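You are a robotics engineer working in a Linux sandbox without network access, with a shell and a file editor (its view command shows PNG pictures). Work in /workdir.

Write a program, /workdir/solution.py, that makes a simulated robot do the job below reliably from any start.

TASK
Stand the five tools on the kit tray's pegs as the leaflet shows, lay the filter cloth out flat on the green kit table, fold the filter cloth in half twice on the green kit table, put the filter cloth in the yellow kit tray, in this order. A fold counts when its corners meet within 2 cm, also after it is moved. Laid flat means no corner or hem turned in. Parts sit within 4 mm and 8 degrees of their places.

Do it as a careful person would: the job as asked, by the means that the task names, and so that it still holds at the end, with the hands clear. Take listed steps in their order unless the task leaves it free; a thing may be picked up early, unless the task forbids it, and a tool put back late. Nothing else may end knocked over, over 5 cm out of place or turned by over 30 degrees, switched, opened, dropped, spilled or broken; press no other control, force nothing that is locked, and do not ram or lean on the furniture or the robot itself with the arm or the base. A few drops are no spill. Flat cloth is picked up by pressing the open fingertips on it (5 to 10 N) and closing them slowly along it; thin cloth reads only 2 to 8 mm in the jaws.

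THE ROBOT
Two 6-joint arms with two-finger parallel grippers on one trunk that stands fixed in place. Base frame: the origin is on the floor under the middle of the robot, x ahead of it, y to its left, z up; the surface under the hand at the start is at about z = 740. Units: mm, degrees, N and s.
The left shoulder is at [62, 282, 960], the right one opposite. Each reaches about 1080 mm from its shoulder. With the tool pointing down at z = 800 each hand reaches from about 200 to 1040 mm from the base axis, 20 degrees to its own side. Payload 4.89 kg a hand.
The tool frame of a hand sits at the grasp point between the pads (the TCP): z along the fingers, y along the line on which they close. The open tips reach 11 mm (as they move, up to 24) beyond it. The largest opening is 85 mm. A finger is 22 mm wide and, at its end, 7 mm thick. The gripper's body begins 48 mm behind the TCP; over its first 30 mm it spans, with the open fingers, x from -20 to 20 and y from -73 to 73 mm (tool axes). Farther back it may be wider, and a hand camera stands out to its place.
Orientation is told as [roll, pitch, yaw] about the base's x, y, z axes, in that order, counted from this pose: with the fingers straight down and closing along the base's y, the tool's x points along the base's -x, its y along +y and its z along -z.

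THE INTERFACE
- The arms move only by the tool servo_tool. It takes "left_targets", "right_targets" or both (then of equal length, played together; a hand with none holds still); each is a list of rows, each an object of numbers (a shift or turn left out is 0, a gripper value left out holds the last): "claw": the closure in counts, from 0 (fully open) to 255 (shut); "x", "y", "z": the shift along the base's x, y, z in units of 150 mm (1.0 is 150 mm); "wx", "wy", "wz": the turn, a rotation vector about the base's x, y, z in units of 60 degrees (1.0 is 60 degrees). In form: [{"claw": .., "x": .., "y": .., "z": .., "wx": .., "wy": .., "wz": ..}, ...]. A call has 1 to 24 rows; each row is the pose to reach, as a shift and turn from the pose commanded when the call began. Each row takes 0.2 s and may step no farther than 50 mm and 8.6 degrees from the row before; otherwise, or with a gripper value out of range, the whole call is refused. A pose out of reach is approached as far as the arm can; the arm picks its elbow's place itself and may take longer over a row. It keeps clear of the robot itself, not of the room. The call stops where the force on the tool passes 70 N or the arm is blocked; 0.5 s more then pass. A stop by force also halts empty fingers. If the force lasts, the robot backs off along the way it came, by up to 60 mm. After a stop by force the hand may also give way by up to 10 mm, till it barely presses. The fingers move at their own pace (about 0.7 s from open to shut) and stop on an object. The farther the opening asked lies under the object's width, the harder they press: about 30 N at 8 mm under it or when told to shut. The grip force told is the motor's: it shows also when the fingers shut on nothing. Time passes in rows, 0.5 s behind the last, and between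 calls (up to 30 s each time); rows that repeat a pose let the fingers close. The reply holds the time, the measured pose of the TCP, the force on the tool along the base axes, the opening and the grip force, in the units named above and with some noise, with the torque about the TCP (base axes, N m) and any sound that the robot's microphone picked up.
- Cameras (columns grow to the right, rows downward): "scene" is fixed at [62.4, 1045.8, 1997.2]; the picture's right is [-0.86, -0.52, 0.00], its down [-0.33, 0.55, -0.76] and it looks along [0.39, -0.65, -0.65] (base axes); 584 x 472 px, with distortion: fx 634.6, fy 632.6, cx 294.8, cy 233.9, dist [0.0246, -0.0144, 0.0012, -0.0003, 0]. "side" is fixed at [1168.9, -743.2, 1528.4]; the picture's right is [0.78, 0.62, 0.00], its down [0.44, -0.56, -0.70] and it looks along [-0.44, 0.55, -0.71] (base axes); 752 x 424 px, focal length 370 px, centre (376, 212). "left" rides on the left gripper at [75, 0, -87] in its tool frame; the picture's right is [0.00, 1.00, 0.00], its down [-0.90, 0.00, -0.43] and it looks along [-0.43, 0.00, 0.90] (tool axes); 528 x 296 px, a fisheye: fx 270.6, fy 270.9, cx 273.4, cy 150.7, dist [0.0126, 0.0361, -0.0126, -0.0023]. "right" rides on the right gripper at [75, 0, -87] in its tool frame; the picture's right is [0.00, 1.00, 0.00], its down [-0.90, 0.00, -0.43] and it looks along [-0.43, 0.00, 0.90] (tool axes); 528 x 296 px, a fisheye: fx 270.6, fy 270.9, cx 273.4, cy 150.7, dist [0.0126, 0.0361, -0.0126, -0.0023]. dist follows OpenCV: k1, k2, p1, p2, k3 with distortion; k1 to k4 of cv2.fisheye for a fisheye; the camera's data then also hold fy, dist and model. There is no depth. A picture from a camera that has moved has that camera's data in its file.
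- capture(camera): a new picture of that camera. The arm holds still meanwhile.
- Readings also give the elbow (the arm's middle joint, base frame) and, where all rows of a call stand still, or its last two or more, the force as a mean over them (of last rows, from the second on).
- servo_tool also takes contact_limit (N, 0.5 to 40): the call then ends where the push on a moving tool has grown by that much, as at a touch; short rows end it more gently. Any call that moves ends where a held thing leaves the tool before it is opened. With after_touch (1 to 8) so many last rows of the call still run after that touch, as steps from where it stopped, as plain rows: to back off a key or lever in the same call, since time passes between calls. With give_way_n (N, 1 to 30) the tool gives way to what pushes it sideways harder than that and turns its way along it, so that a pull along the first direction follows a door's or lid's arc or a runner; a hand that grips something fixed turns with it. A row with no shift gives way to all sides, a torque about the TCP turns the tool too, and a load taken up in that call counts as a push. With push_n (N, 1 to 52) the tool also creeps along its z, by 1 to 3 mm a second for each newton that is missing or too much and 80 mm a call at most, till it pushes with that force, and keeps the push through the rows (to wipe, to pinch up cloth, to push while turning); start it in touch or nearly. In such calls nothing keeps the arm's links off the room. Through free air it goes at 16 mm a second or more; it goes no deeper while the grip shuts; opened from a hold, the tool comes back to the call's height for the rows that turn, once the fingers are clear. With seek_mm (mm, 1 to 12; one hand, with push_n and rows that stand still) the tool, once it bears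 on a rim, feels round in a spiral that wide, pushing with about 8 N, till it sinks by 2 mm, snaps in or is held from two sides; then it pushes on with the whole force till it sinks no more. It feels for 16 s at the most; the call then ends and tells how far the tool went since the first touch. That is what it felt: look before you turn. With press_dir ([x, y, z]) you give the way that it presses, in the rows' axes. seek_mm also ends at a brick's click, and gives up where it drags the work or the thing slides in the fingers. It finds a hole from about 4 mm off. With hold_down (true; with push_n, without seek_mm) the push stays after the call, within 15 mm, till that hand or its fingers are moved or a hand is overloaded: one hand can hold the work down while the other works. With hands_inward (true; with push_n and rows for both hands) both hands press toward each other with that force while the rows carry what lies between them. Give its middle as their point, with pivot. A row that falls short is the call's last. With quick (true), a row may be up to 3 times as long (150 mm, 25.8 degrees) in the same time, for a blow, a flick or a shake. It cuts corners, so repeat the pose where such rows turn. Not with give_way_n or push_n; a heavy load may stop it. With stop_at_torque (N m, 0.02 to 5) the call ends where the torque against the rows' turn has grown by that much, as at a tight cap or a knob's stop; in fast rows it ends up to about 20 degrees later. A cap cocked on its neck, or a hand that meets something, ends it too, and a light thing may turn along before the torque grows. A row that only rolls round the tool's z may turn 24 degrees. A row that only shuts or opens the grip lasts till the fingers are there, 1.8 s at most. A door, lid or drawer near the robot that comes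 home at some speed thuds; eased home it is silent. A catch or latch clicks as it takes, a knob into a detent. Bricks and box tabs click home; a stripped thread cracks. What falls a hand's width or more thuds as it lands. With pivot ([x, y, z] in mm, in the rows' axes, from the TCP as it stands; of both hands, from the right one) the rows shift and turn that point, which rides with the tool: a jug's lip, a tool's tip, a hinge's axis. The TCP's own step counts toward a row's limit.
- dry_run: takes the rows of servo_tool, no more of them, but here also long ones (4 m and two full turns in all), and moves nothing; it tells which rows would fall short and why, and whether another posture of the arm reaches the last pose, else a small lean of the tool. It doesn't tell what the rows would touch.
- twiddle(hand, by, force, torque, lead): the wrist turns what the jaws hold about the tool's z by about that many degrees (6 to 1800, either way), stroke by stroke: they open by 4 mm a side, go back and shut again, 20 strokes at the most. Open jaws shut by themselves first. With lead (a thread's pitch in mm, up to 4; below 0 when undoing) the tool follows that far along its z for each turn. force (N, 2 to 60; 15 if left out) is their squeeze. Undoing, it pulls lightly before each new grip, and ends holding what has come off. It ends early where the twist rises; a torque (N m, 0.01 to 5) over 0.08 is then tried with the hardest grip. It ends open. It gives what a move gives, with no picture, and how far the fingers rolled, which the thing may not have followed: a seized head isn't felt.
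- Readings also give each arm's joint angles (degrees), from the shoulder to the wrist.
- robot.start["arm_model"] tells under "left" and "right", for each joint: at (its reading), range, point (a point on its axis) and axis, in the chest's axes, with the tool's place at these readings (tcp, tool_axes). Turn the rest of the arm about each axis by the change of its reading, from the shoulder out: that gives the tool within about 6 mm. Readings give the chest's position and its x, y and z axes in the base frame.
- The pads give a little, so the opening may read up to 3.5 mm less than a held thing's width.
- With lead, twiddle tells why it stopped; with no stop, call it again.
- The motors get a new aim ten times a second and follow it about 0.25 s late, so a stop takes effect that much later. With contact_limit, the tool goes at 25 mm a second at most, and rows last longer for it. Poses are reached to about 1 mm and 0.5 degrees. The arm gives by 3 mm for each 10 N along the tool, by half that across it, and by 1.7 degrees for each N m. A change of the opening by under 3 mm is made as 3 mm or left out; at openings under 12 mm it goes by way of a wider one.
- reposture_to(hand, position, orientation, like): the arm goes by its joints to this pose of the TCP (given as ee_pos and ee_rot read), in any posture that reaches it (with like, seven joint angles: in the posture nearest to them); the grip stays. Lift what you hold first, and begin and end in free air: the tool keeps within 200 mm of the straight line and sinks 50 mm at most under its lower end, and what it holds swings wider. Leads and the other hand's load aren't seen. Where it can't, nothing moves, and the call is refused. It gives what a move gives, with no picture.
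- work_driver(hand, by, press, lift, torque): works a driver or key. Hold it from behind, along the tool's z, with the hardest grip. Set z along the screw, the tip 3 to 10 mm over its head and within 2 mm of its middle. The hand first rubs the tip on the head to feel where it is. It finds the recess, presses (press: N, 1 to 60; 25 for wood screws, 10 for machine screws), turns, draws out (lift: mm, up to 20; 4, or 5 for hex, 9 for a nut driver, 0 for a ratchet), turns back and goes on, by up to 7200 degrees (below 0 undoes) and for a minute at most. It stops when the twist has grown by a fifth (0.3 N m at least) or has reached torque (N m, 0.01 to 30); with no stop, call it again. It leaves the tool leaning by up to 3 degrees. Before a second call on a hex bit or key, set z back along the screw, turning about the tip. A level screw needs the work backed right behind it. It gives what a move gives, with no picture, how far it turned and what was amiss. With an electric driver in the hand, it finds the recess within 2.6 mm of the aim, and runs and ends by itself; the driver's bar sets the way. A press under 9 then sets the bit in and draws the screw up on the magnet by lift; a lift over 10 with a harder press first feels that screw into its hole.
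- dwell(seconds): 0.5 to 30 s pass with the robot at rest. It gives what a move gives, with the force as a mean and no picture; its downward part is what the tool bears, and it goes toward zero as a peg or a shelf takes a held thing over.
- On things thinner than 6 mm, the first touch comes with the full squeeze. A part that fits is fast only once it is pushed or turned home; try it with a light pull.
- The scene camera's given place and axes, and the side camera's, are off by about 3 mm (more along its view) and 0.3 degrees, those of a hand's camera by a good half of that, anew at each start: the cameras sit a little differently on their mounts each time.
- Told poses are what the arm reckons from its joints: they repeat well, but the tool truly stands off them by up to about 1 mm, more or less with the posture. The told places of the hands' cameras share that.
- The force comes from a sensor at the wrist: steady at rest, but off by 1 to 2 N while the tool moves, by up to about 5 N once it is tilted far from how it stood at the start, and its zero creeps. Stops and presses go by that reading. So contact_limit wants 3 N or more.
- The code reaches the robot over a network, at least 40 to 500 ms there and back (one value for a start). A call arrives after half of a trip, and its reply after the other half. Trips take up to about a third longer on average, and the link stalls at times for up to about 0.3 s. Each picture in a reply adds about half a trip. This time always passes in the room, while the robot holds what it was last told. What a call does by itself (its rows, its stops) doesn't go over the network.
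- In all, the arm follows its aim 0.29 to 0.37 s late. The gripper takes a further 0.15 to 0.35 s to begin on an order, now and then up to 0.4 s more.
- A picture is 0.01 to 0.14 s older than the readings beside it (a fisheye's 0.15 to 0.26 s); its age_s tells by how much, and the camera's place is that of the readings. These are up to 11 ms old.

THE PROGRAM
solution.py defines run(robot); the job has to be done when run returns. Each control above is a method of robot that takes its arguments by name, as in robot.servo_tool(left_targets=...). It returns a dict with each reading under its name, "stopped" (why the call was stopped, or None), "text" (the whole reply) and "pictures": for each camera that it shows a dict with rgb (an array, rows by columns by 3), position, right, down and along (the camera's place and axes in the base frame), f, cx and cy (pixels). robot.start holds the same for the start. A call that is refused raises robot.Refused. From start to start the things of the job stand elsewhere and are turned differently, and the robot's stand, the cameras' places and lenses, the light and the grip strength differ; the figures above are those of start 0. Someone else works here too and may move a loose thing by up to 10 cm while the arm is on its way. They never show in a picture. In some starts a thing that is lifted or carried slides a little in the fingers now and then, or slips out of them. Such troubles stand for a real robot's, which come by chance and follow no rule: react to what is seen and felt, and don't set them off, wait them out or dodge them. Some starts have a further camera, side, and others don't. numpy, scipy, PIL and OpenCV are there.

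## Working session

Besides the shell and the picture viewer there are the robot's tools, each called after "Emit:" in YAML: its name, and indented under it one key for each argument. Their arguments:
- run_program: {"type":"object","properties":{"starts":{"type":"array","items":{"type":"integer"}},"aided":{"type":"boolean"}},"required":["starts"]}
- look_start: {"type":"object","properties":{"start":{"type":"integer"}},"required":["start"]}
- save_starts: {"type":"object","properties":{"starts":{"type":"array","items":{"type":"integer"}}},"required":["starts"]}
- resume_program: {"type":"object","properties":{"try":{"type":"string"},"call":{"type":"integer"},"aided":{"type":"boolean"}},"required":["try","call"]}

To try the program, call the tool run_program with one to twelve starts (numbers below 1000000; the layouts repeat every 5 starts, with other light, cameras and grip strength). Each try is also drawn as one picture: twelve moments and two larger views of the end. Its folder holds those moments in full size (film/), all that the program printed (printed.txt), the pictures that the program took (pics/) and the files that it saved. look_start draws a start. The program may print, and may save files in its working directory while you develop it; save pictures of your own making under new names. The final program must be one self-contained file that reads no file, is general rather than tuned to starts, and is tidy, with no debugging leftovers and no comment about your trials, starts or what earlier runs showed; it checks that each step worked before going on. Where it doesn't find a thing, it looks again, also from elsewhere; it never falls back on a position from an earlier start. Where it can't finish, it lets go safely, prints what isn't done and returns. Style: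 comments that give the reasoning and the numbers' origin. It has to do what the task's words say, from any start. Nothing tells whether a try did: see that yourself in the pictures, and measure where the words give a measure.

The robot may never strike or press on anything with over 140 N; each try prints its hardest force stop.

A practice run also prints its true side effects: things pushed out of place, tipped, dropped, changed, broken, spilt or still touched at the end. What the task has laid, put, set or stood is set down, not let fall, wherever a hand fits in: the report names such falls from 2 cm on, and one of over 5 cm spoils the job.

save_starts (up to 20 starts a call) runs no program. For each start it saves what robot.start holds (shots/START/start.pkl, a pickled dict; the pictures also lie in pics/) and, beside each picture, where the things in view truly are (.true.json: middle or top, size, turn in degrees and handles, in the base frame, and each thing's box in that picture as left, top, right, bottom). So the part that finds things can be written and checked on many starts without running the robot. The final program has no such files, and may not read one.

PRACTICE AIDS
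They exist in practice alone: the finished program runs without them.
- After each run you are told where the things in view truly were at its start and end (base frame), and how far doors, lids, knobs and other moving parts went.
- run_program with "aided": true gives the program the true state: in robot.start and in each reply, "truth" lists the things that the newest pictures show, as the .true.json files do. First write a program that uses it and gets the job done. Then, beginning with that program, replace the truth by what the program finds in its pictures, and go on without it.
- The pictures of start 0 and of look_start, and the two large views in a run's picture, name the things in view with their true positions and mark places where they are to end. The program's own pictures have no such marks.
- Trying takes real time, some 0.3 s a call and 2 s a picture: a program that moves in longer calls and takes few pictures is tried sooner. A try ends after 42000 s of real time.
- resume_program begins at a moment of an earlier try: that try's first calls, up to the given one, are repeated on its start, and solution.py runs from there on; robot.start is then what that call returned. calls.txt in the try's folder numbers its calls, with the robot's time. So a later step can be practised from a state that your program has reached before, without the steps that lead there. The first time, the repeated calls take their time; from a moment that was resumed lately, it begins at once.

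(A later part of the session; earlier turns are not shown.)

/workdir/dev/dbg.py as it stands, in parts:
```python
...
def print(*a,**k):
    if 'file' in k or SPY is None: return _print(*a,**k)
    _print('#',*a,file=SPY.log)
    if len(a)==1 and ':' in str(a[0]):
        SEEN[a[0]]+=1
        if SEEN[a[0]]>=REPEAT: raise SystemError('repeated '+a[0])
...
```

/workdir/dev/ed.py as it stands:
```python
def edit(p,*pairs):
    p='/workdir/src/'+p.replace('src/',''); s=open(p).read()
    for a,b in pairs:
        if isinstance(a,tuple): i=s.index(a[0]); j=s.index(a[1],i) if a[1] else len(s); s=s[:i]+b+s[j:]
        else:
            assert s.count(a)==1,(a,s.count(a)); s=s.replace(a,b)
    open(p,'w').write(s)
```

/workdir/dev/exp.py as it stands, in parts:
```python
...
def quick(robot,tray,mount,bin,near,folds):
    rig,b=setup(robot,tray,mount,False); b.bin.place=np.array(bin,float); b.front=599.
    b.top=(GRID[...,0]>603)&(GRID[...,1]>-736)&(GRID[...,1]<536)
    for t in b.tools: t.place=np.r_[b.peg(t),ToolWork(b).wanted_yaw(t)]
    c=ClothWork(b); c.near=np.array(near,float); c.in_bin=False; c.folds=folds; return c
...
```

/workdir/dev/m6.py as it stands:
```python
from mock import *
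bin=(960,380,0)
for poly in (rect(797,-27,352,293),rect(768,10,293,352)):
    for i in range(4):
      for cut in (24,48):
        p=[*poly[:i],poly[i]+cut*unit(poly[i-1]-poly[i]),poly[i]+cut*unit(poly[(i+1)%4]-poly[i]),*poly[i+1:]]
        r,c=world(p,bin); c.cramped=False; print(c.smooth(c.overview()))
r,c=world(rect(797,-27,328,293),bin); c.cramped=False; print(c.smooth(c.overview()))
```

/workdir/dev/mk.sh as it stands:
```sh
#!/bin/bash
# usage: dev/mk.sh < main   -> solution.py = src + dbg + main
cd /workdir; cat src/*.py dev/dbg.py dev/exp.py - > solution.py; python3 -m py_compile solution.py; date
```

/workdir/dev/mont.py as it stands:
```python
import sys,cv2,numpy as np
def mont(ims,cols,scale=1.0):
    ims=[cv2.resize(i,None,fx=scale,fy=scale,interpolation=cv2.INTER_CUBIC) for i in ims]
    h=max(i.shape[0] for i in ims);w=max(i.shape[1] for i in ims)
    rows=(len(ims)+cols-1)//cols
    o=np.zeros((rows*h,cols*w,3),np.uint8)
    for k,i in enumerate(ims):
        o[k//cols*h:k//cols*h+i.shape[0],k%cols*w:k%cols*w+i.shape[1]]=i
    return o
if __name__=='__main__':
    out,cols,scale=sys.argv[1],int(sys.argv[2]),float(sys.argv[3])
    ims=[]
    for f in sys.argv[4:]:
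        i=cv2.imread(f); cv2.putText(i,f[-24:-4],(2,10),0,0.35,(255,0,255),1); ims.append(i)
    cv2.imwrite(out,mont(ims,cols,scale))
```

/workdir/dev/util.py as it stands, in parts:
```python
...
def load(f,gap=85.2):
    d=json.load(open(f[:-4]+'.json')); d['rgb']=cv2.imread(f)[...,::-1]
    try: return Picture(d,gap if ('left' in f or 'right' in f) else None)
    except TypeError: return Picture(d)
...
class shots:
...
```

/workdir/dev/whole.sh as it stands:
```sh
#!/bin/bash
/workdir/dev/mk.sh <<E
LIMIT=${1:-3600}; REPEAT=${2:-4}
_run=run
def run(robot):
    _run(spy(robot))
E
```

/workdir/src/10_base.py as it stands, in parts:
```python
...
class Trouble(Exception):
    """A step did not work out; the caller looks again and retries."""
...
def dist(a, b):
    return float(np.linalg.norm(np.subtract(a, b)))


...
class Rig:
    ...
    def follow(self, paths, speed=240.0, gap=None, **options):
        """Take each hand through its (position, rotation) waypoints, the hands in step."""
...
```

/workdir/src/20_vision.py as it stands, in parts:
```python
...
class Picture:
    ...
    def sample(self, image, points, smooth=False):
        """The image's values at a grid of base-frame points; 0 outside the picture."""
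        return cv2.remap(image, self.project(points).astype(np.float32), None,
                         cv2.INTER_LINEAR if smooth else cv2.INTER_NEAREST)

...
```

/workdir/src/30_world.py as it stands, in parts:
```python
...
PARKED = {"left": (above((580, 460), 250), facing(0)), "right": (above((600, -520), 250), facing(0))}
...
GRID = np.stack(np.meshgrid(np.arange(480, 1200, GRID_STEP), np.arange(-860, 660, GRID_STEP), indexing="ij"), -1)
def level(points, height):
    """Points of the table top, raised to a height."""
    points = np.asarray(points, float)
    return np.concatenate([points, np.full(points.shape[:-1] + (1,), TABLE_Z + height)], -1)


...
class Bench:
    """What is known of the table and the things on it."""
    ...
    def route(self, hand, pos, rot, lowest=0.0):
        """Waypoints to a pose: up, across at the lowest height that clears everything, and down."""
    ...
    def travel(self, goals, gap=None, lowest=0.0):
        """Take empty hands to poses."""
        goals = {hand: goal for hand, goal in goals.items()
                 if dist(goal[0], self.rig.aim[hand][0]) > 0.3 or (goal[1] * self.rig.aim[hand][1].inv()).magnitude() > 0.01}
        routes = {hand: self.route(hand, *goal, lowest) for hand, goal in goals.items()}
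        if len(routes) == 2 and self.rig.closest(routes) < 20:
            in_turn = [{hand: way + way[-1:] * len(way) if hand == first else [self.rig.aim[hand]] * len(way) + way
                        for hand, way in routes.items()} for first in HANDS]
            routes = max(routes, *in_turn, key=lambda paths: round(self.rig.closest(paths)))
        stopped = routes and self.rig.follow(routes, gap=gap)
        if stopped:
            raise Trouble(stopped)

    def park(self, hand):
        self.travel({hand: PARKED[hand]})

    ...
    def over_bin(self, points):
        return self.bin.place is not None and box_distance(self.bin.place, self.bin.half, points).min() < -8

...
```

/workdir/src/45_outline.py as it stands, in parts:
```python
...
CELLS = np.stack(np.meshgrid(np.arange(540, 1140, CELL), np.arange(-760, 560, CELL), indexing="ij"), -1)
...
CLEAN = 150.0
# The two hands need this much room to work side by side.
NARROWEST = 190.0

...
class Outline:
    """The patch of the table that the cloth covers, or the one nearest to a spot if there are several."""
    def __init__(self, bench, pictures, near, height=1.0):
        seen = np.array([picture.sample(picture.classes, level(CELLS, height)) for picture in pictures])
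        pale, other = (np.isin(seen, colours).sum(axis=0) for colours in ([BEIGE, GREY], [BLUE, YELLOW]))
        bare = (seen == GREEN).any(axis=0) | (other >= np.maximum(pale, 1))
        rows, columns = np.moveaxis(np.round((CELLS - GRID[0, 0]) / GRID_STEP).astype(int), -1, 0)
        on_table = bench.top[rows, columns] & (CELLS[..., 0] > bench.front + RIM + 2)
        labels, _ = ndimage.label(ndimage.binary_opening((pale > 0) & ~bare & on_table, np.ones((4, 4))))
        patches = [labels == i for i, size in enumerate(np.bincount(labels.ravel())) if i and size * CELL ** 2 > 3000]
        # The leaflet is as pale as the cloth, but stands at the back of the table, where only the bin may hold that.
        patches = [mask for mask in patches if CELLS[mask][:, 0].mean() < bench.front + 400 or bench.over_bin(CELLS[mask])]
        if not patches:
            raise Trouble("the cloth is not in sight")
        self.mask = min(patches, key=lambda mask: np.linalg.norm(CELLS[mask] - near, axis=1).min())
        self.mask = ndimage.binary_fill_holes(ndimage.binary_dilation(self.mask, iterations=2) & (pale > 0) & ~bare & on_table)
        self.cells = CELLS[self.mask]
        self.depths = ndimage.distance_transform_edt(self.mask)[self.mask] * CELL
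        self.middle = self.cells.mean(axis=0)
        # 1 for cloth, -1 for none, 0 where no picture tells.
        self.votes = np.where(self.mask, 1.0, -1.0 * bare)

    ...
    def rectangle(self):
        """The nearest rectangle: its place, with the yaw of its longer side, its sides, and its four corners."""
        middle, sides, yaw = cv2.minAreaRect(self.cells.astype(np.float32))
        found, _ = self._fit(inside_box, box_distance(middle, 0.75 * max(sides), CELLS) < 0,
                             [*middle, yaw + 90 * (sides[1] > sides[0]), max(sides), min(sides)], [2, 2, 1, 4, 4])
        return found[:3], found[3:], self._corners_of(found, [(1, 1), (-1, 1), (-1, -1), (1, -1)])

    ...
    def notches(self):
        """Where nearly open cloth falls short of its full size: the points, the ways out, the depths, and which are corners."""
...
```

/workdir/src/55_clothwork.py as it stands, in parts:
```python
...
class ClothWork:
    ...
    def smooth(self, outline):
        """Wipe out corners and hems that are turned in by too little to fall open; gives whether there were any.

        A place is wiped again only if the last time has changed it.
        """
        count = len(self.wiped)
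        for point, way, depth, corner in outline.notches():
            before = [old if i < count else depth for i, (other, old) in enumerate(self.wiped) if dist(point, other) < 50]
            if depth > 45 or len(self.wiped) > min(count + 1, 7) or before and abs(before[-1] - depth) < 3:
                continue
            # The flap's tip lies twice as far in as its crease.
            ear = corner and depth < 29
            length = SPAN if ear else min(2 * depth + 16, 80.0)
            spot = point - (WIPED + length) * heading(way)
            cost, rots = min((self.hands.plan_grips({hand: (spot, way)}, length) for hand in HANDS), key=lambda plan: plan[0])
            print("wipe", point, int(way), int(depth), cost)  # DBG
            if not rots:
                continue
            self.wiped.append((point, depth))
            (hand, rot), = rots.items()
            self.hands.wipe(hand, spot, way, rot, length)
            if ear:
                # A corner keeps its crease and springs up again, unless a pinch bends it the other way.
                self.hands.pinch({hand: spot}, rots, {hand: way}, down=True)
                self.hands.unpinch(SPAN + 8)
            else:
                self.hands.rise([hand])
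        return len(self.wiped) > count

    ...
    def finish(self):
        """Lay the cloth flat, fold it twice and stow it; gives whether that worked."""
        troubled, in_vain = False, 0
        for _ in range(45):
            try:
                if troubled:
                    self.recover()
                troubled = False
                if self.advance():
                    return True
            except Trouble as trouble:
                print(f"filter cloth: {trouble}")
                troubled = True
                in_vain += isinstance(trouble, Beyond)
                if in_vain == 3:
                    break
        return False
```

View /workdir/tmp/a.png

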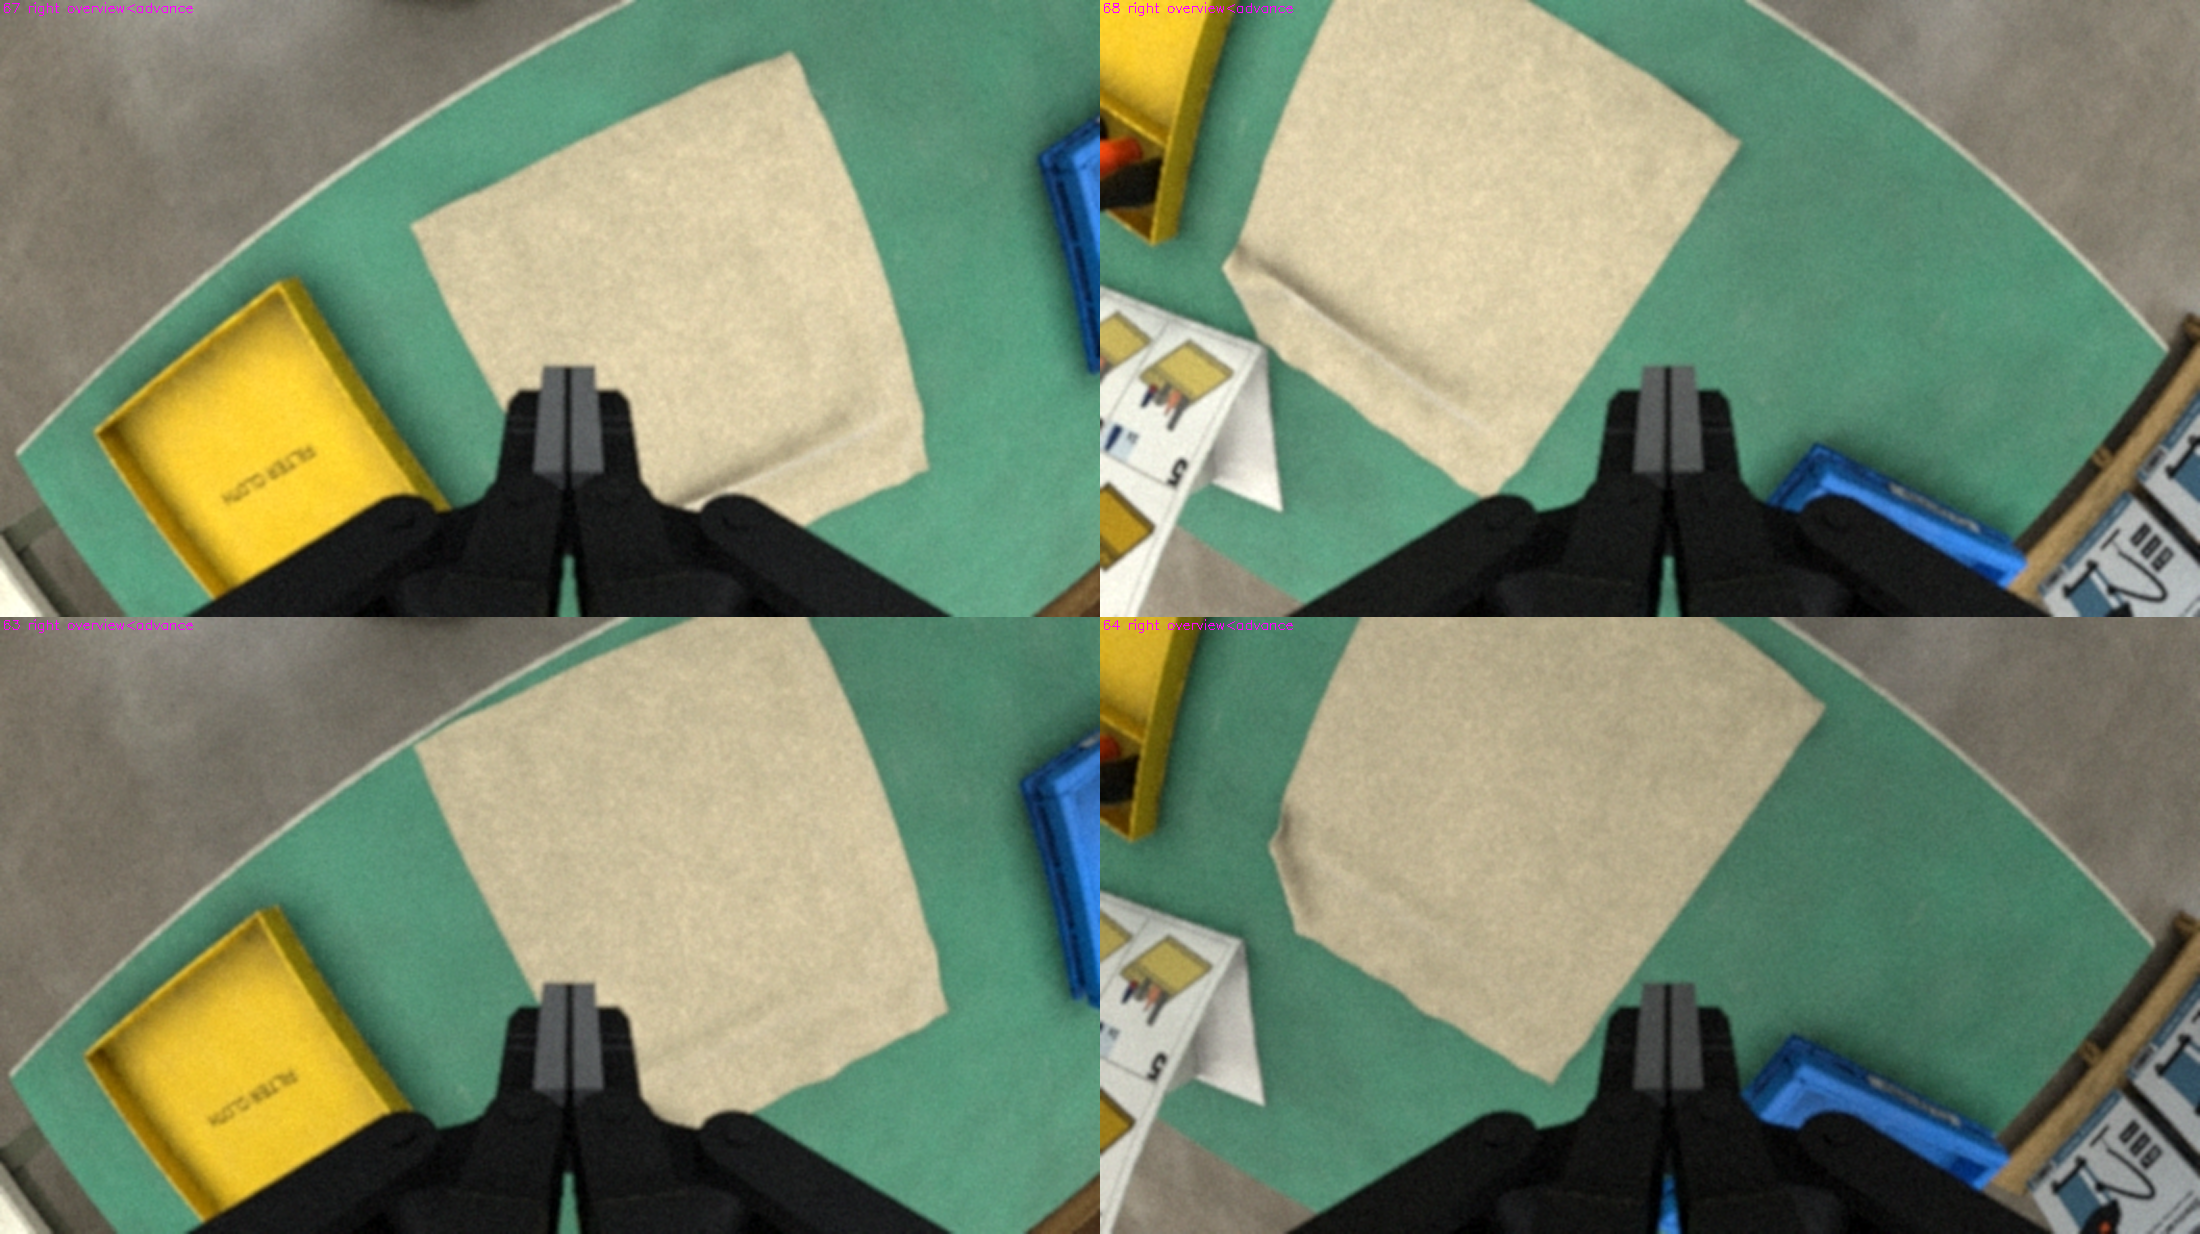

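```bash
cd /workdir; python3 - <<'E'
import json,glob
f=sorted(glob.glob('shots/0/**/*scene*.true.json',recursive=True))[0]
d=json.load(open(f)); d=d['things'] if isinstance(d,dict) else d
print([t['name'] for t in d])
E
cat dev/show.py; ls dev; sed -n 1,30p dev/m5.py; ls runs | grep -E "^0(68|69|86|53|71|51|52)"
```

```text
['crevice tool', 'blower cone', 'dusting brush', 'stepped adaptor', 'upholstery tool', 'filter cloth', 'green kit table', 'yellow kit tray', 'kit tray']
from util import *
# show.py run start idxlist [cols] [width]
run=int(sys.argv[1]) if sys.argv[1]!='last' else int(sorted(glob.glob('/workdir/runs/*'))[-1].split('/')[-1][:3])
a=sys.argv[2:]+[None]*5
S=shots(run,None if a[0] in(None,'-') else a[0]); cols,w=int(a[2] or 3),int(a[3] or 440)
idx=range(len(S)) if a[1] in(None,'-') else [i for t in a[1].split(',') for i in (range(int(t.split(':')[0]),min(len(S),int(t.split(':')[1])+1)) if ':' in t else [int(t)])]
ims=[]
for k in idx:
    i=cv2.imread(S.files[k]); s=min(w/i.shape[1],w*0.565/i.shape[0]); i=cv2.resize(i,None,fx=s,fy=s,interpolation=cv2.INTER_AREA if s<1 else cv2.INTER_CUBIC)
    cv2.putText(i,'%d %s %s'%(k,S.meta[k]['cam'],S.meta[k]['where']),(2,12),0,0.45,(255,0,255),1); ims.append(i)
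cv2.imwrite('/workdir/tmp/a.png',mont(ims,cols))
base0.py
c2.sh
c3.sh
c4.sh
c5.sh
cl.sh
dbg.py
ed.py
ev.py
exp.py
ik.py
m.py
m2.py
m3.py
m4.py
m5.py
m6.py
m7.py
mk.sh
mock.py
mont.py
show.py
snag.py
t1.py
t_cls.py
t_find.py
util.py
whole.sh
zoom.py
from mock import *
bin=(960,380,0)
for name,poly,folds,after,op in (('over long',rect(829,-3,293,352,-8),0,(293,352),'turn_over'),('over short',rect(800,-30,352,293,5),0,(352,293),'turn_over'),
   ('fold y',rect(790,-20,293,352,-8),0,(293,352),'fold'),('fold x',rect(800,-20,352,293,-8),0,(352,293),'fold'),('fold 45',rect(840,-20,352,293,40),0,(352,293),'fold'),
   ('fold2',rect(838,-6,176,293,2),1,(293,176),'fold'),('fold2b',rect(793,23,146,352,-2),1,(352,146),'fold'),('stow',rect(793,-65,146,176,-2),2,(146,176),'stow'),('stowb',rect(837,-80,176,146,-2),2,(176,146),'stow')):
    r,c=world(poly,bin); c.folds=folds; c.cramped=False; print('==',name)
    def f(*a,rise=c.hands.rise): r.poly=rect(599-26+after[0]/2,-153+after[1]/2,*after); rise(*a)
    c.hands.rise=f
    try: getattr(c,op)(c.overview())
    except Trouble as e: print('TROUBLE',e)
    print('t',int(r.t))
051_start12
052_start17
053_start13
053_start22
068_start10
069_start11
069_start14
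071_start24
086_start18
086_start27
```

```bash
cd /workdir/dev; cat util.py; cat > t_leaf.py <<'E'
from util import *
ims=[]
for run,st in ((68,10),(69,11),(86,27),(86,18),(71,24)):
    S=shots(run,str(st))
    pics=[S[k] for k in range(4)]
    G=np.stack(np.meshgrid(np.arange(560,1300,2.),np.arange(-760,560,2.),indexing='ij'),-1)
    p=pics[1]; q=pics[3]
    row=[np.ascontiguousarray(x.sample(x.rgb,level(G,0))[::-1,::-1,::-1]) for x in (p,q)]
    for im in row:
        for x in range(600,1300,100): cv2.line(im,(0,int((1298-x)/2)),(660,int((1298-x)/2)),(255,255,255),1); cv2.putText(im,str(x),(2,int((1298-x)/2)),0,0.4,(255,0,255))
        for y in range(-700,560,100): cv2.line(im,(int((558-y)/2),0),(int((558-y)/2),370),(255,255,255),1); cv2.putText(im,str(y),(int((558-y)/2),10),0,0.4,(255,0,255))
    ims+=row[1:]
cv2.imwrite('/workdir/tmp/a.png',mont(ims,3))
E
python3 t_leaf.py
```

```text
import sys,glob,json,os,cv2,numpy as np
sys.path.insert(0,'/workdir/dev')
from mont import mont
def lib():
    g={}
    exec(compile(''.join(open(f).read() for f in sorted(glob.glob('/workdir/src/*.py'))),'lib','exec'),g); return g
globals().update({k:v for k,v in lib().items() if k[0]!='_'})
def rundir(n): return glob.glob('/workdir/runs/%03d_*'%n)[0]
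def load(f,gap=85.2):
    d=json.load(open(f[:-4]+'.json')); d['rgb']=cv2.imread(f)[...,::-1]
    try: return Picture(d,gap if ('left' in f or 'right' in f) else None)
    except TypeError: return Picture(d)
def pic(run,n,gap=85.2): return load(glob.glob(rundir(run)+'/pics/%03d_*.png'%n)[0],gap)
import pickle
def rdir(run,start=None): return sorted(glob.glob('/workdir/runs/%03d_start%s'%(run,'*' if start is None else start)))[0]
class shots:
    def __init__(s,run,start=None):
        d=rdir(run,start); s.meta=pickle.load(open(d+'/meta.pkl','rb'))
        s.files=sorted(glob.glob(d+'/pics/*.png'),key=lambda f:int(os.path.basename(f).split('_')[0]))[-len(s.meta):]
    def __len__(s): return len(s.meta)
    def __getitem__(s,i):
        m=s.meta[i]; f=s.files[i]; d=json.load(open(f[:-4]+'.json')); d['rgb']=cv2.imread(f)[...,::-1]
        p=Picture(d,m['gap'] if m['gap'] is not None else 85,m['mount'] if m['mount'] is not None else np.zeros(6)); p.meta=m; return p
PAL=np.array([[255,0,255],[0,140,0],[255,0,0],[0,100,255],[0,255,255],[0,0,0],[128,128,128],[200,230,255]],np.uint8)
def bgr(p): return p.rgb[...,::-1].copy()
def draw(p,solid,im=None,s=1):
    im=cv2.resize(bgr(p),None,fx=s,fy=s,interpolation=cv2.INTER_CUBIC) if im is None else im
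    for r in p.project(solid): cv2.polylines(im,[np.round((r+0.5)*s-0.5).astype(np.int32)],True,(0,255,255))
    return im
np.set_printoptions(precision=1,suppress=True,linewidth=200)
```

View /workdir/tmp/a.png

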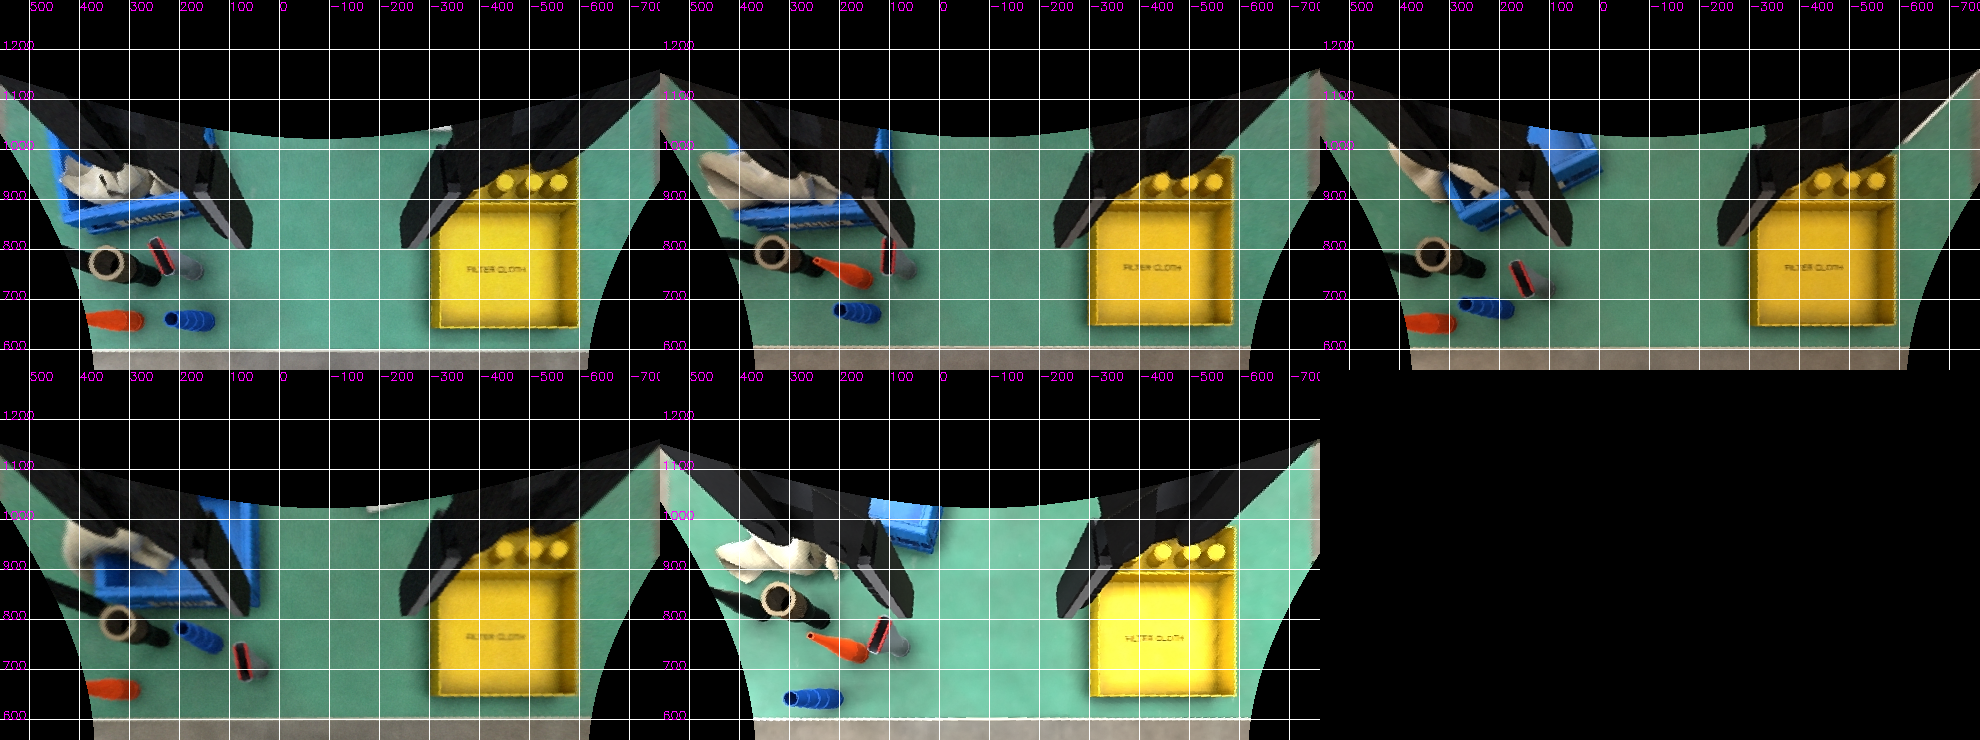

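```bash
cd /workdir/dev; cat ed.py; python3 - <<'E'
from ed import *
edit('45_outline.py',
("""# The two hands need this much room to work side by side.
""","""# The leaflet stands more than this far from the table's front edge, behind the tray.
BACK = 402.0
# The two hands need this much room to work side by side.
"""),
("""        # The leaflet is as pale as the cloth, but stands at the back of the table, where only the bin may hold that.
        patches = [mask for mask in patches if CELLS[mask][:, 0].mean() < bench.front + 400 or bench.over_bin(CELLS[mask])]
        if not patches:
            raise Trouble("the cloth is not in sight")
        self.mask = min(patches, key=lambda mask: np.linalg.norm(CELLS[mask] - near, axis=1).min())
""","""        # The leaflet is as pale as the cloth, but stands at the back of the table, where only the bin may hold that.
        beyond = CELLS[..., 0] - bench.front - BACK
        patches = [mask if bench.over_bin(CELLS[mask]) or beyond[mask].max() < 70 else mask & (beyond < 0) for mask in patches]
        patches = [mask for mask in patches if mask.any() and (beyond[mask].mean() < 0 or bench.over_bin(CELLS[mask]))]
        if not patches:
            raise Trouble("the cloth is not in sight")
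        self.mask = min(patches, key=lambda mask: np.linalg.norm(CELLS[mask] - near, axis=1).min())
"""))
edit('55_clothwork.py',
("""        A place is wiped again only if the last time has changed it.
        \"\"\"
""","""        A wipe over what is turned under only drags the cloth along.  So a place gets a second wipe only
        if the first has changed it, and no third.
        \"\"\"
"""),
("""            before = [old if i < count else depth for i, (other, old) in enumerate(self.wiped) if dist(point, other) < 50]
            if depth > 45 or len(self.wiped) > min(count + 1, 7) or before and abs(before[-1] - depth) < 3:
                continue
""","""            at = point - outline.middle
            before = [old if i < count else depth for i, (other, old) in enumerate(self.wiped) if dist(at, other) < 50]
            in_vain = len(before) > 1 or before and abs(before[0] - depth) < 3
            if in_vain or depth > 45 or point[0] > self.bench.front + BACK or len(self.wiped) > min(count + 1, 7):
                continue
"""),
("self.wiped.append((point, depth))","self.wiped.append((at, depth))"),
("for _ in range(45):","for _ in range(70):"))
edit('30_world.py',
("""        stopped = routes and self.rig.follow(routes, gap=gap)
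        if stopped:
""","""        stopped = routes and self.rig.follow(routes, gap=gap)
        # Fingertips that have only rested on cloth may count as losing a hold, which is no reason to stop.
        if stopped and "left the tool" in stopped:
            stopped = self.rig.follow({hand: self.route(hand, *goal, lowest) for hand, goal in goals.items()}, gap=gap)
        if stopped:
"""))
E
python3 - <<'E'
from util import *
import types
S=shots(86,'18')
rig=types.SimpleNamespace()
b=Bench(rig); b.front=599.; b.top=(GRID[...,0]>603)&(GRID[...,1]>-736)&(GRID[...,1]<536); b.bin.place=np.array([959,397,0.]); b.tray.place=np.array([805,-425,0.])
for k in (63,65,67,69,75,77,83,85):
    o=Outline(b,[S[k],S[k+1]],np.array([820,-40.]))
    p,s,c=o.rectangle(); print(k,p,s,[int(t.flaw) for t in c],[(n[0].astype(int).tolist(),int(n[2]),n[3]) for n in o.notches()])
E
grep -n -E "^(26[0-9]|27[0-9]|28[0-9]) " /workdir/runs/086_start18/calls.txt | cut -c1-120 | head -30; head -5 /workdir/runs/086_start18/calls.txt | cut -c1-200
```

```text
def edit(p,*pairs):
    p='/workdir/src/'+p.replace('src/',''); s=open(p).read()
    for a,b in pairs:
        if isinstance(a,tuple): i=s.index(a[0]); j=s.index(a[1],i) if a[1] else len(s); s=s[:i]+b+s[j:]
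        else:
            assert s.count(a)==1,(a,s.count(a)); s=s.replace(a,b)
    open(p,'w').write(s)
63 [798.4 -14.7 176.1] [355.9 293.8] [115, 2598, 96, 70] [([965, -173], 36, True), ([928, -170], 10, False), ([965, -143], 12, False)]
65 [815.7 -32.6 176.3] [354.6 295.9] [73, 1376, 91, 67] [([982, -191], 25, True)]
67 [842.5 -69.5 175.8] [335.5 296.4] [72, 1302, 93, 84] [([998, -229], 23, True), ([1026, 34], 22, False), ([675, 60], 8, False), ([1018, -82], 14, False), ([667, -56], 9, False), ([1009, -199], 13, False)]
69 [845.9 -73.1 177. ] [345. 298.] [79, 2372, 104, 67] [([1010, -230], 34, True), ([1015, -199], 16, False)]
75 [865.2 -95.  176.1] [349.2 296.8] [72, 1671, 99, 81] [([1029, -254], 28, True), ([1032, -223], 10, False)]
77 [ 872.1 -133.    85.1] [297.8 298. ] [72, 54, 145, 872] [([1033, 2], 29, True), ([973, -318], 18, False), ([1003, 32], 26, False), ([1018, -145], 14, False), ([857, -308], 22, False), ([887, 42], 26, False), ([1030, -5], 26, False), ([740, -298], 28, False), ([770, 52], 30, False)]
83 [ 882.2 -149.6   83.4] [285.3 278.8] [93, 88, 67, 1148] [([1036, -23], 32, True), ([978, -337], 28, False), ([1018, 11], 35, False), ([1027, -166], 23, False), ([862, -324], 36, False), ([902, 25], 32, False), ([1043, -26], 39, False), ([745, -311], 23, False), ([752, 7], 12, False), ([785, 38], 32, False)]
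85 [ 902.5 -167.9   80.4] [262.8 250.4] [86, 106, 134, 1933] [([1047, -59], 43, True), ([1023, -331], 22, False), ([988, -360], 40, False), ([734, -282], 21, False), ([1047, -13], 57, False), ([1047, -192], 43, False), ([873, -341], 47, False), ([758, -143], 21, False), ([931, 5], 44, False), ([1070, -53], 66, False), ([757, -321], 32, False), ([781, -4], 28, False), ([816, 25], 45, False)]
260:260 611.3 s servo_tool
261:261 614.5 s servo_tool
262:262 615.7 s servo_tool
263:263 618.8 s servo_tool
264:264 621.2 s servo_tool
265:265 621.4 s capture
266:266 623.8 s servo_tool
267:267 624.0 s capture
268:268 628.9 s servo_tool
269:269 631.2 s servo_tool
270:270 632.4 s servo_tool
271:271 636.4 s servo_tool
272:272 638.7 s servo_tool
273:273 638.9 s capture
274:274 641.3 s servo_tool
275:275 641.5 s capture
276:276 648.3 s servo_tool
277:277 649.3 s servo_tool
278:278 655.4 s servo_tool
279:279 656.5 s servo_tool
280:280 660.2 s servo_tool
281:281 660.4 s capture
282:282 662.8 s servo_tool
283:283 663.0 s capture
284:284 669.7 s servo_tool
285:285 670.7 s servo_tool
286:286 674.2 s servo_tool
287:287 682.2 s servo_tool
288:288 685.7 s servo_tool
289:289 686.9 s servo_tool
1 3.2 s servo_tool
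2 3.3 s capture
3 3.6 s capture
4 6.8 s servo_tool
5 7.0 s capture
```

```bash
cd /workdir/dev; python3 - <<'E'
from ed import *
edit('45_outline.py',
("""        beyond = CELLS[..., 0] - bench.front - BACK
        patches = [mask if bench.over_bin(CELLS[mask]) or beyond[mask].max() < 70 else mask & (beyond < 0) for mask in patches]
""","""        beyond = CELLS[..., 0] - bench.front - BACK
        for mask in patches:
            if beyond[mask].max() > 70 and not bench.over_bin(CELLS[mask]):
                mask[(beyond > 0) & (CELLS[..., 1] < CELLS[mask & (beyond > 70)][:, 1].max() + 60)] = False
"""))
E
cat > t_o.py <<'E'
from util import *
import types
S=shots(86,'18')
rig=types.SimpleNamespace()
b=Bench(rig); b.front=599.; b.top=(GRID[...,0]>603)&(GRID[...,1]>-736)&(GRID[...,1]<536); b.bin.place=np.array([959,397,0.]); b.tray.place=np.array([805,-425,0.])
for k in (63,65,67,69,75,77,83,85):
    o=Outline(b,[S[k],S[k+1]],np.array([820,-40.]))
    p,s,c=o.rectangle(); print(k,p,s,[int(t.flaw) for t in c],[(n[0].astype(int).tolist(),int(n[2]),n[3]) for n in o.notches()])
E
python3 t_o.py; python3 m5.py | tail -20; python3 m6.py | tail; grep -n "mount\|offs" /workdir/runs/086_start18/log.txt | head; python3 -c "
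import pickle; m=pickle.load(open('/workdir/runs/086_start18/meta.pkl','rb')); print(m[64]['mount'])"
```

```text
63 [798.4 -14.7 176.1] [355.9 293.8] [115, 2598, 96, 70] [([965, -173], 36, True), ([928, -170], 10, False), ([965, -143], 12, False)]
65 [815.7 -32.6 176.3] [354.6 295.9] [73, 1376, 91, 67] [([982, -191], 25, True)]
67 [847.1 -69.8 175.3] [344.8 296.5] [70, 2029, 97, 84] [([1006, -231], 31, True), ([1012, -200], 16, False)]
69 [845.9 -73.1 177. ] [345. 298.] [79, 2372, 104, 67] [([1010, -230], 34, True), ([1015, -199], 16, False)]
75 [865.2 -95.  176.1] [349.2 296.8] [72, 1671, 99, 81] [([1029, -254], 28, True), ([1032, -223], 10, False)]
77 [ 872.1 -133.    85.1] [297.8 298. ] [72, 54, 145, 872] [([1033, 2], 29, True), ([973, -318], 18, False), ([1003, 32], 26, False), ([1018, -145], 14, False), ([857, -308], 22, False), ([887, 42], 26, False), ([1030, -5], 26, False), ([740, -298], 28, False), ([770, 52], 30, False)]
83 [ 882.2 -149.6   83.4] [285.3 278.8] [93, 88, 67, 1148] [([1036, -23], 32, True), ([978, -337], 28, False), ([1018, 11], 35, False), ([1027, -166], 23, False), ([862, -324], 36, False), ([902, 25], 32, False), ([1043, -26], 39, False), ([745, -311], 23, False), ([752, 7], 12, False), ([785, 38], 32, False)]
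85 [ 902.5 -167.9   80.4] [262.8 250.4] [86, 106, 134, 1933] [([1047, -59], 43, True), ([1023, -331], 22, False), ([988, -360], 40, False), ([734, -282], 21, False), ([1047, -13], 57, False), ([1047, -192], 43, False), ([873, -341], 47, False), ([758, -143], 21, False), ([931, 5], 44, False), ([1070, -53], 66, False), ([757, -321], 32, False), ([781, -4], 28, False), ([816, 25], 45, False)]
in jaws 16.999646358607805 [ 899. -134.]
t 46
== fold2
slid [-3.   1.8  0. ] 262.0 174.0
left far [859.   22.2] [863.  25.] 45 38
in jaws 19.99995830388025 [831.   6.]
right far [ 859.  -150.2] [ 863. -155.] -45 38
in jaws 19.99995830388025 [ 831. -136.]
t 47
== fold2b
slid [-2.5 -0.4  0. ] 320.0 144.0
left far [919.   -8.8] [923.   -5.1] 45 4
in jaws 19.499935873576987 [891.5 -24.1]
right far [ 919.  -153.2] [ 923.  -154.9] -45 8
in jaws 19.499935873576987 [ 891.5 -135.9]
t 48
== stow
t 39
== stowb
t 39
True
wipe [ 621. -167.] 225 35 0.7590876943670936
True
wipe [ 913. -167.] -45 17 7.2272672534140385
True
wipe [ 913. -167.] -45 35 7.349071287626498
True
wipe [972.   89.2] -1 12 24.031812244546863
wipe [620.   89.2] -179 12 3.573836502189714
True
118:# offs [[0.0, 0.6, -3.8], [0.0, 1.5, 0.0], [0.2, 0.0, 0.0], [0.0, -1.8, 0.0], [-0.5, -2.8, 3.8]] [np.float64(0.82), np.float64(0.87), np.float64(0.93), np.float64(0.72), np.float64(0.71)]
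[ 0.26138346 -0.42933731  5.9421696   0.13791065 -0.06183874 -0.02611099]
```

```bash
cd /workdir; cat >> dev/exp.py <<'E'
def base18(robot,near=(798,-15),folds=0):
    c=quick(robot,(805,-425,0),[0.261,-0.429,5.942,0.138,-0.062,-0.026],(959,397,0),near,folds)
    c.cramped=False; c.bin_home=np.array([928.8,171.9,0]); return c
E
dev/mk.sh <<'E'
LIMIT=2400; REPEAT=3
def run(robot):
    c=base18(robot)
    print(c.finish())
    c.bench.travel(PARKED)
E
```

```text
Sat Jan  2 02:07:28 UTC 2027
```

Emit:
resume_program:
  try: "086_start18"
  call: 275
  aided: true

```text
start 18: the program ran to its end; ended at 985 s after 138 calls; force stops 0; side effects: wk bin was pushed out of place; picture: runs/087_start18/film.png
truly, at the start (base frame, mm): crevice tool middle [823.0, 356.0, 807.0], turned -56.0 degrees; blower cone middle [661.0, 290.0, 792.0], turned -73.0 degrees; dusting brush middle [762.0, 231.0, 778.0], turned -73.0 degrees; stepped adaptor middle [751.0, 127.0, 781.0], turned -116.0 degrees; upholstery tool middle [701.0, 38.0, 777.0], turned -79.0 degrees; filter cloth middle [937.0, 258.0, 779.0], its own corners [[881.0, 214.0, 749.0], [935.0, 151.0, 763.0], [999.0, 293.0, 800.0], [906.0, 338.0, 741.0]], 19% lying open; green kit table top [965.0, -100.0, 740.0], turned -90.0 degrees; yellow kit tray top [762.0, -425.0, 744.0], turned -90.0 degrees
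truly, at the end (base frame, mm): crevice tool middle [917.0, -324.0, 811.0], turned -89.0 degrees; blower cone middle [917.0, -368.0, 796.0], turned -60.0 degrees; dusting brush middle [918.0, -423.0, 782.0], turned 20.0 degrees; stepped adaptor middle [918.0, -477.0, 785.0], turned -85.0 degrees; upholstery tool middle [918.0, -522.0, 781.0], turned -90.0 degrees; filter cloth middle [761.0, -421.0, 748.0], its own corners [[672.0, -358.0, 745.0], [676.0, -353.0, 753.0], [672.0, -350.0, 751.0], [675.0, -353.0, 749.0]], 27% lying open; green kit table top [965.0, -100.0, 740.0], turned -90.0 degrees; yellow kit tray top [762.0, -425.0, 744.0], turned -90.0 degrees; kit tray middle [805.0, -424.0, 755.0], turned -90.0 degrees; cloth bin middle [959.0, 394.0, 762.0], turned -90.0 degrees
```

```bash
cd /workdir; grep -E "^#|PIC.*overview|stopped|leant" runs/087_start18/log.txt | cut -c1-190; tail -2 runs/087_start18/log.txt | cut -c1-100
```

```text
2 PIC 0 right overview<advance [[609,-148,1],[635,139,1],[987,117,5],[925,-130,1]] 0.97 20.0
4 PIC 1 right overview<advance [[609,-148,1],[635,139,1],[987,117,5],[925,-130,1]] 0.97 20.0
# folds 0 excess [3.8 1.5] fill 0.990 flaws [67, 2524, 99, 89] [798.5 -14.4 176.1] 0
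# draw in [20.  0.] {'left': array([948.,  88.]), 'right': array([ 932., -110.])}
10 PIC 2 right overview<advance [[626,-146,1],[653,141,1],[1005,117,5],[943,-131,1]] 0.97 19.0
12 PIC 3 right overview<advance [[626,-146,1],[653,141,1],[1005,117,5],[943,-131,1]] 0.97 19.0
# folds 0 excess [4.7 1.8] fill 0.989 flaws [75, 2297, 68, 76] [815.8 -14.6 175.7] 0
# wipe [ 982.7 -174.9] 310 33 15.466059122073228
18 PIC 4 right overview<advance [[650,-170,1],[676,117,1],[1026,94,5],[964,-162,1]] 0.98 13.0
20 PIC 5 right overview<advance [[650,-170,1],[676,117,1],[1026,94,5],[964,-162,1]] 0.98 13.0
# folds 0 excess [2.6 2.7] fill 0.997 flaws [91, 1280, 101, 78] [838.6 -36.8 175.7] 0
# wipe [1004.4 -197.4] 310 24 19.265812458076688
28 PIC 6 right overview<advance [[667,-189,1],[695,99,1],[1047,70,5],[981,-187,1]] 0.97 17.0
30 PIC 7 right overview<advance [[667,-189,1],[695,99,1],[1047,70,5],[981,-187,1]] 0.97 17.0
# folds 0 excess [3.6 1.5] fill 0.999 flaws [85, 1025, 99, 73] [857.5 -57.2 175.4] 574
36 PIC 8 right overview<take_side [[579,-152,-13],[584,136,-9],[934,136,5],[893,-129,1]] 0.97 12.0
38 PIC 9 right overview<take_side [[579,-152,-13],[584,136,-9],[934,136,5],[893,-129,1]] 0.97 12.0
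# slid [ 3.5 -2.2  0. ] 324.0 294.0
48 PIC 10 right overview<advance [[988,-153,2],[987,136,5],[633,142,1],[665,-128,18]] 0.98 18.0
50 PIC 11 right overview<advance [[988,-153,2],[987,136,5],[633,142,1],[665,-128,18]] 0.98 18.0
# folds 0 excess [ 4. -1.] fill 1.007 flaws [1501, 42, 106, 82] [807.  -7. 180.] 0
# wipe [ 629. -153.] 225 27 0.674228709830959
58 PIC 12 right overview<advance [[982,-158,2],[981,132,5],[628,137,1],[631,-157,7]] 0.99 9.0
60 PIC 13 right overview<advance [[982,-158,2],[981,132,5],[628,137,1],[631,-157,7]] 0.99 9.0
# folds 0 excess [4. 3.] fill 0.998 flaws [58, 74, 94, 62] [803.  -9. 180.] 0
66 PIC 14 right overview<take_side [[936,-153,2],[936,137,5],[586,141,-12],[583,-151,6]] 0.98 9.0
68 PIC 15 right overview<take_side [[936,-153,2],[936,137,5],[586,141,-12],[583,-151,6]] 0.98 9.0
# slid [ 4.9  1.  -0. ] 324.2344970703125 294.0138244628906
74 PIC 16 right overview<take_side [[933,-153,2],[931,138,5],[584,140,-16],[579,-151,2]] 0.98 8.0
76 PIC 17 right overview<take_side [[933,-153,2],[931,138,5],[584,140,-16],[579,-151,2]] 0.98 8.0
# slid [ 1. -1.  0.] 324.0 294.0
# left far [927. 141.] [929. 135.] 45 97
# in jaws 18.0 [902. 116.]
# right far [ 927. -153.] [ 923. -157.] -45 58
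# in jaws 24.0 [ 890. -138.]
89 PIC 20 right overview<advance [[921,-158,3],[927,131,3],[932,134,7],[918,-158,5]] 0.5 15.0
91 PIC 21 right overview<advance [[921,-158,3],[927,131,3],[932,134,7],[918,-158,5]] 0.5 15.0
# folds 1 excess [3.9 2.8] fill 0.997 flaws [69, 56, 161, 55] [837.7  -9.5  87.9] 0
97 PIC 22 right overview<take_side [[873,23,2],[583,24,-6],[580,28,-3],[873,21,5]] 0.5 14.0
99 PIC 23 right overview<take_side [[873,23,2],[583,24,-6],[580,28,-3],[873,21,5]] 0.5 14.0
# slid [ 4.9  1.8 -0.6] 266.0 180.0
105 PIC 24 right overview<take_side [[868,23,2],[581,21,-12],[577,26,-10],[867,21,5]] 0.5 14.0
107 PIC 25 right overview<take_side [[868,23,2],[581,21,-12],[577,26,-10],[867,21,5]] 0.5 14.0
# slid [-0.   0.6  0. ] 263.99993896484375 179.99996948242188
# left far [867.   26.3] [863.   28.8] 45 102
# in jaws 25.00003918029867 [826.    9.8]
# right far [ 867.  -152.3] [ 865.2 -150.3] -43 72
# in jaws 22.75003918029867 [ 830.5 -131.3]
120 PIC 28 right overview<advance [[883,21,1],[881,19,9],[888,20,7],[884,18,6]] 0.26 15.0
122 PIC 29 right overview<advance [[883,21,1],[881,19,9],[888,20,7],[884,18,6]] 0.26 15.0
# folds 2 excess [2.6 2.5] fill 1.001 flaws [90, 74, 53, 71] [800.7 -54.3  81.6] 0
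135 PIC 30 right overview<advance [[672,-358,5],[676,-353,13],[672,-350,11],[675,-353,9]] 0.27 20.0
137 PIC 31 right overview<advance [[672,-358,5],[676,-353,13],[672,-350,11],[675,-353,9]] 0.27 20.0
# folds 2 excess [2.1 4.1] fill 1.002 flaws [57, 47, 92, 82] [ 761.5 -421.9    1.3] 0
# True
# True
138 t985/834  R [600.9,-519.0,249.6] [0,0,0] F[0,0,0] g0.0/29
```

```bash
cd /workdir/dev; python3 - <<'E'
from ed import *
edit('55_clothwork.py',
(("        A wipe over what is turned under only drags","            # The flap's tip lies"),
'''        A wipe over what is turned under only drags the cloth along, by some 30 mm.  So a place gets a second
        wipe only if the first has changed it and left the cloth where it lay, and no third.
        """
        count = len(self.wiped)
        for point, way, depth, corner in outline.notches():
            at = point - outline.middle
            in_vain = [abs(was - depth) < 3 or dist(middle, outline.middle) > 18 or i >= count
                       for i, (other, was, middle) in enumerate(self.wiped) if dist(at, other) < 50]
            if in_vain not in ([], [False]) or depth > 45 or point[0] > self.bench.front + BACK or len(self.wiped) > min(count + 1, 7):
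                continue
'''),
("self.wiped.append((at, depth))","self.wiped.append((at, depth, outline.middle))"))
E
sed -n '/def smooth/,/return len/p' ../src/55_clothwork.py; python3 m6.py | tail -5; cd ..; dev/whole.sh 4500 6
```

```text
    def smooth(self, outline):
        """Wipe out corners and hems that are turned in by too little to fall open; gives whether there were any.

        A wipe over what is turned under only drags the cloth along, by some 30 mm.  So a place gets a second
        wipe only if the first has changed it and left the cloth where it lay, and no third.
        """
        count = len(self.wiped)
        for point, way, depth, corner in outline.notches():
            at = point - outline.middle
            in_vain = [abs(was - depth) < 3 or dist(middle, outline.middle) > 18 or i >= count
                       for i, (other, was, middle) in enumerate(self.wiped) if dist(at, other) < 50]
            if in_vain not in ([], [False]) or depth > 45 or point[0] > self.bench.front + BACK or len(self.wiped) > min(count + 1, 7):
                continue
            # The flap's tip lies twice as far in as its crease.
            ear = corner and depth < 29
            length = SPAN if ear else min(2 * depth + 16, 80.0)
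            spot = point - (WIPED + length) * heading(way)
            cost, rots = min((self.hands.plan_grips({hand: (spot, way)}, length) for hand in HANDS), key=lambda plan: plan[0])
            print("wipe", point, int(way), int(depth), cost)  # DBG
            if not rots:
                continue
            self.wiped.append((at, depth, outline.middle))
            (hand, rot), = rots.items()
            self.hands.wipe(hand, spot, way, rot, length)
            if ear:
                # A corner keeps its crease and springs up again, unless a pinch bends it the other way.
                self.hands.pinch({hand: spot}, rots, {hand: way}, down=True)
                self.hands.unpinch(SPAN + 8)
            else:
                self.hands.rise([hand])
        return len(self.wiped) > count
wipe [ 913. -167.] -45 35 7.349071287626498
True
wipe [972.   89.2] -1 12 24.031812244546863
wipe [620.   89.2] -179 12 3.573836502189714
True
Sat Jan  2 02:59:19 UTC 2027
```

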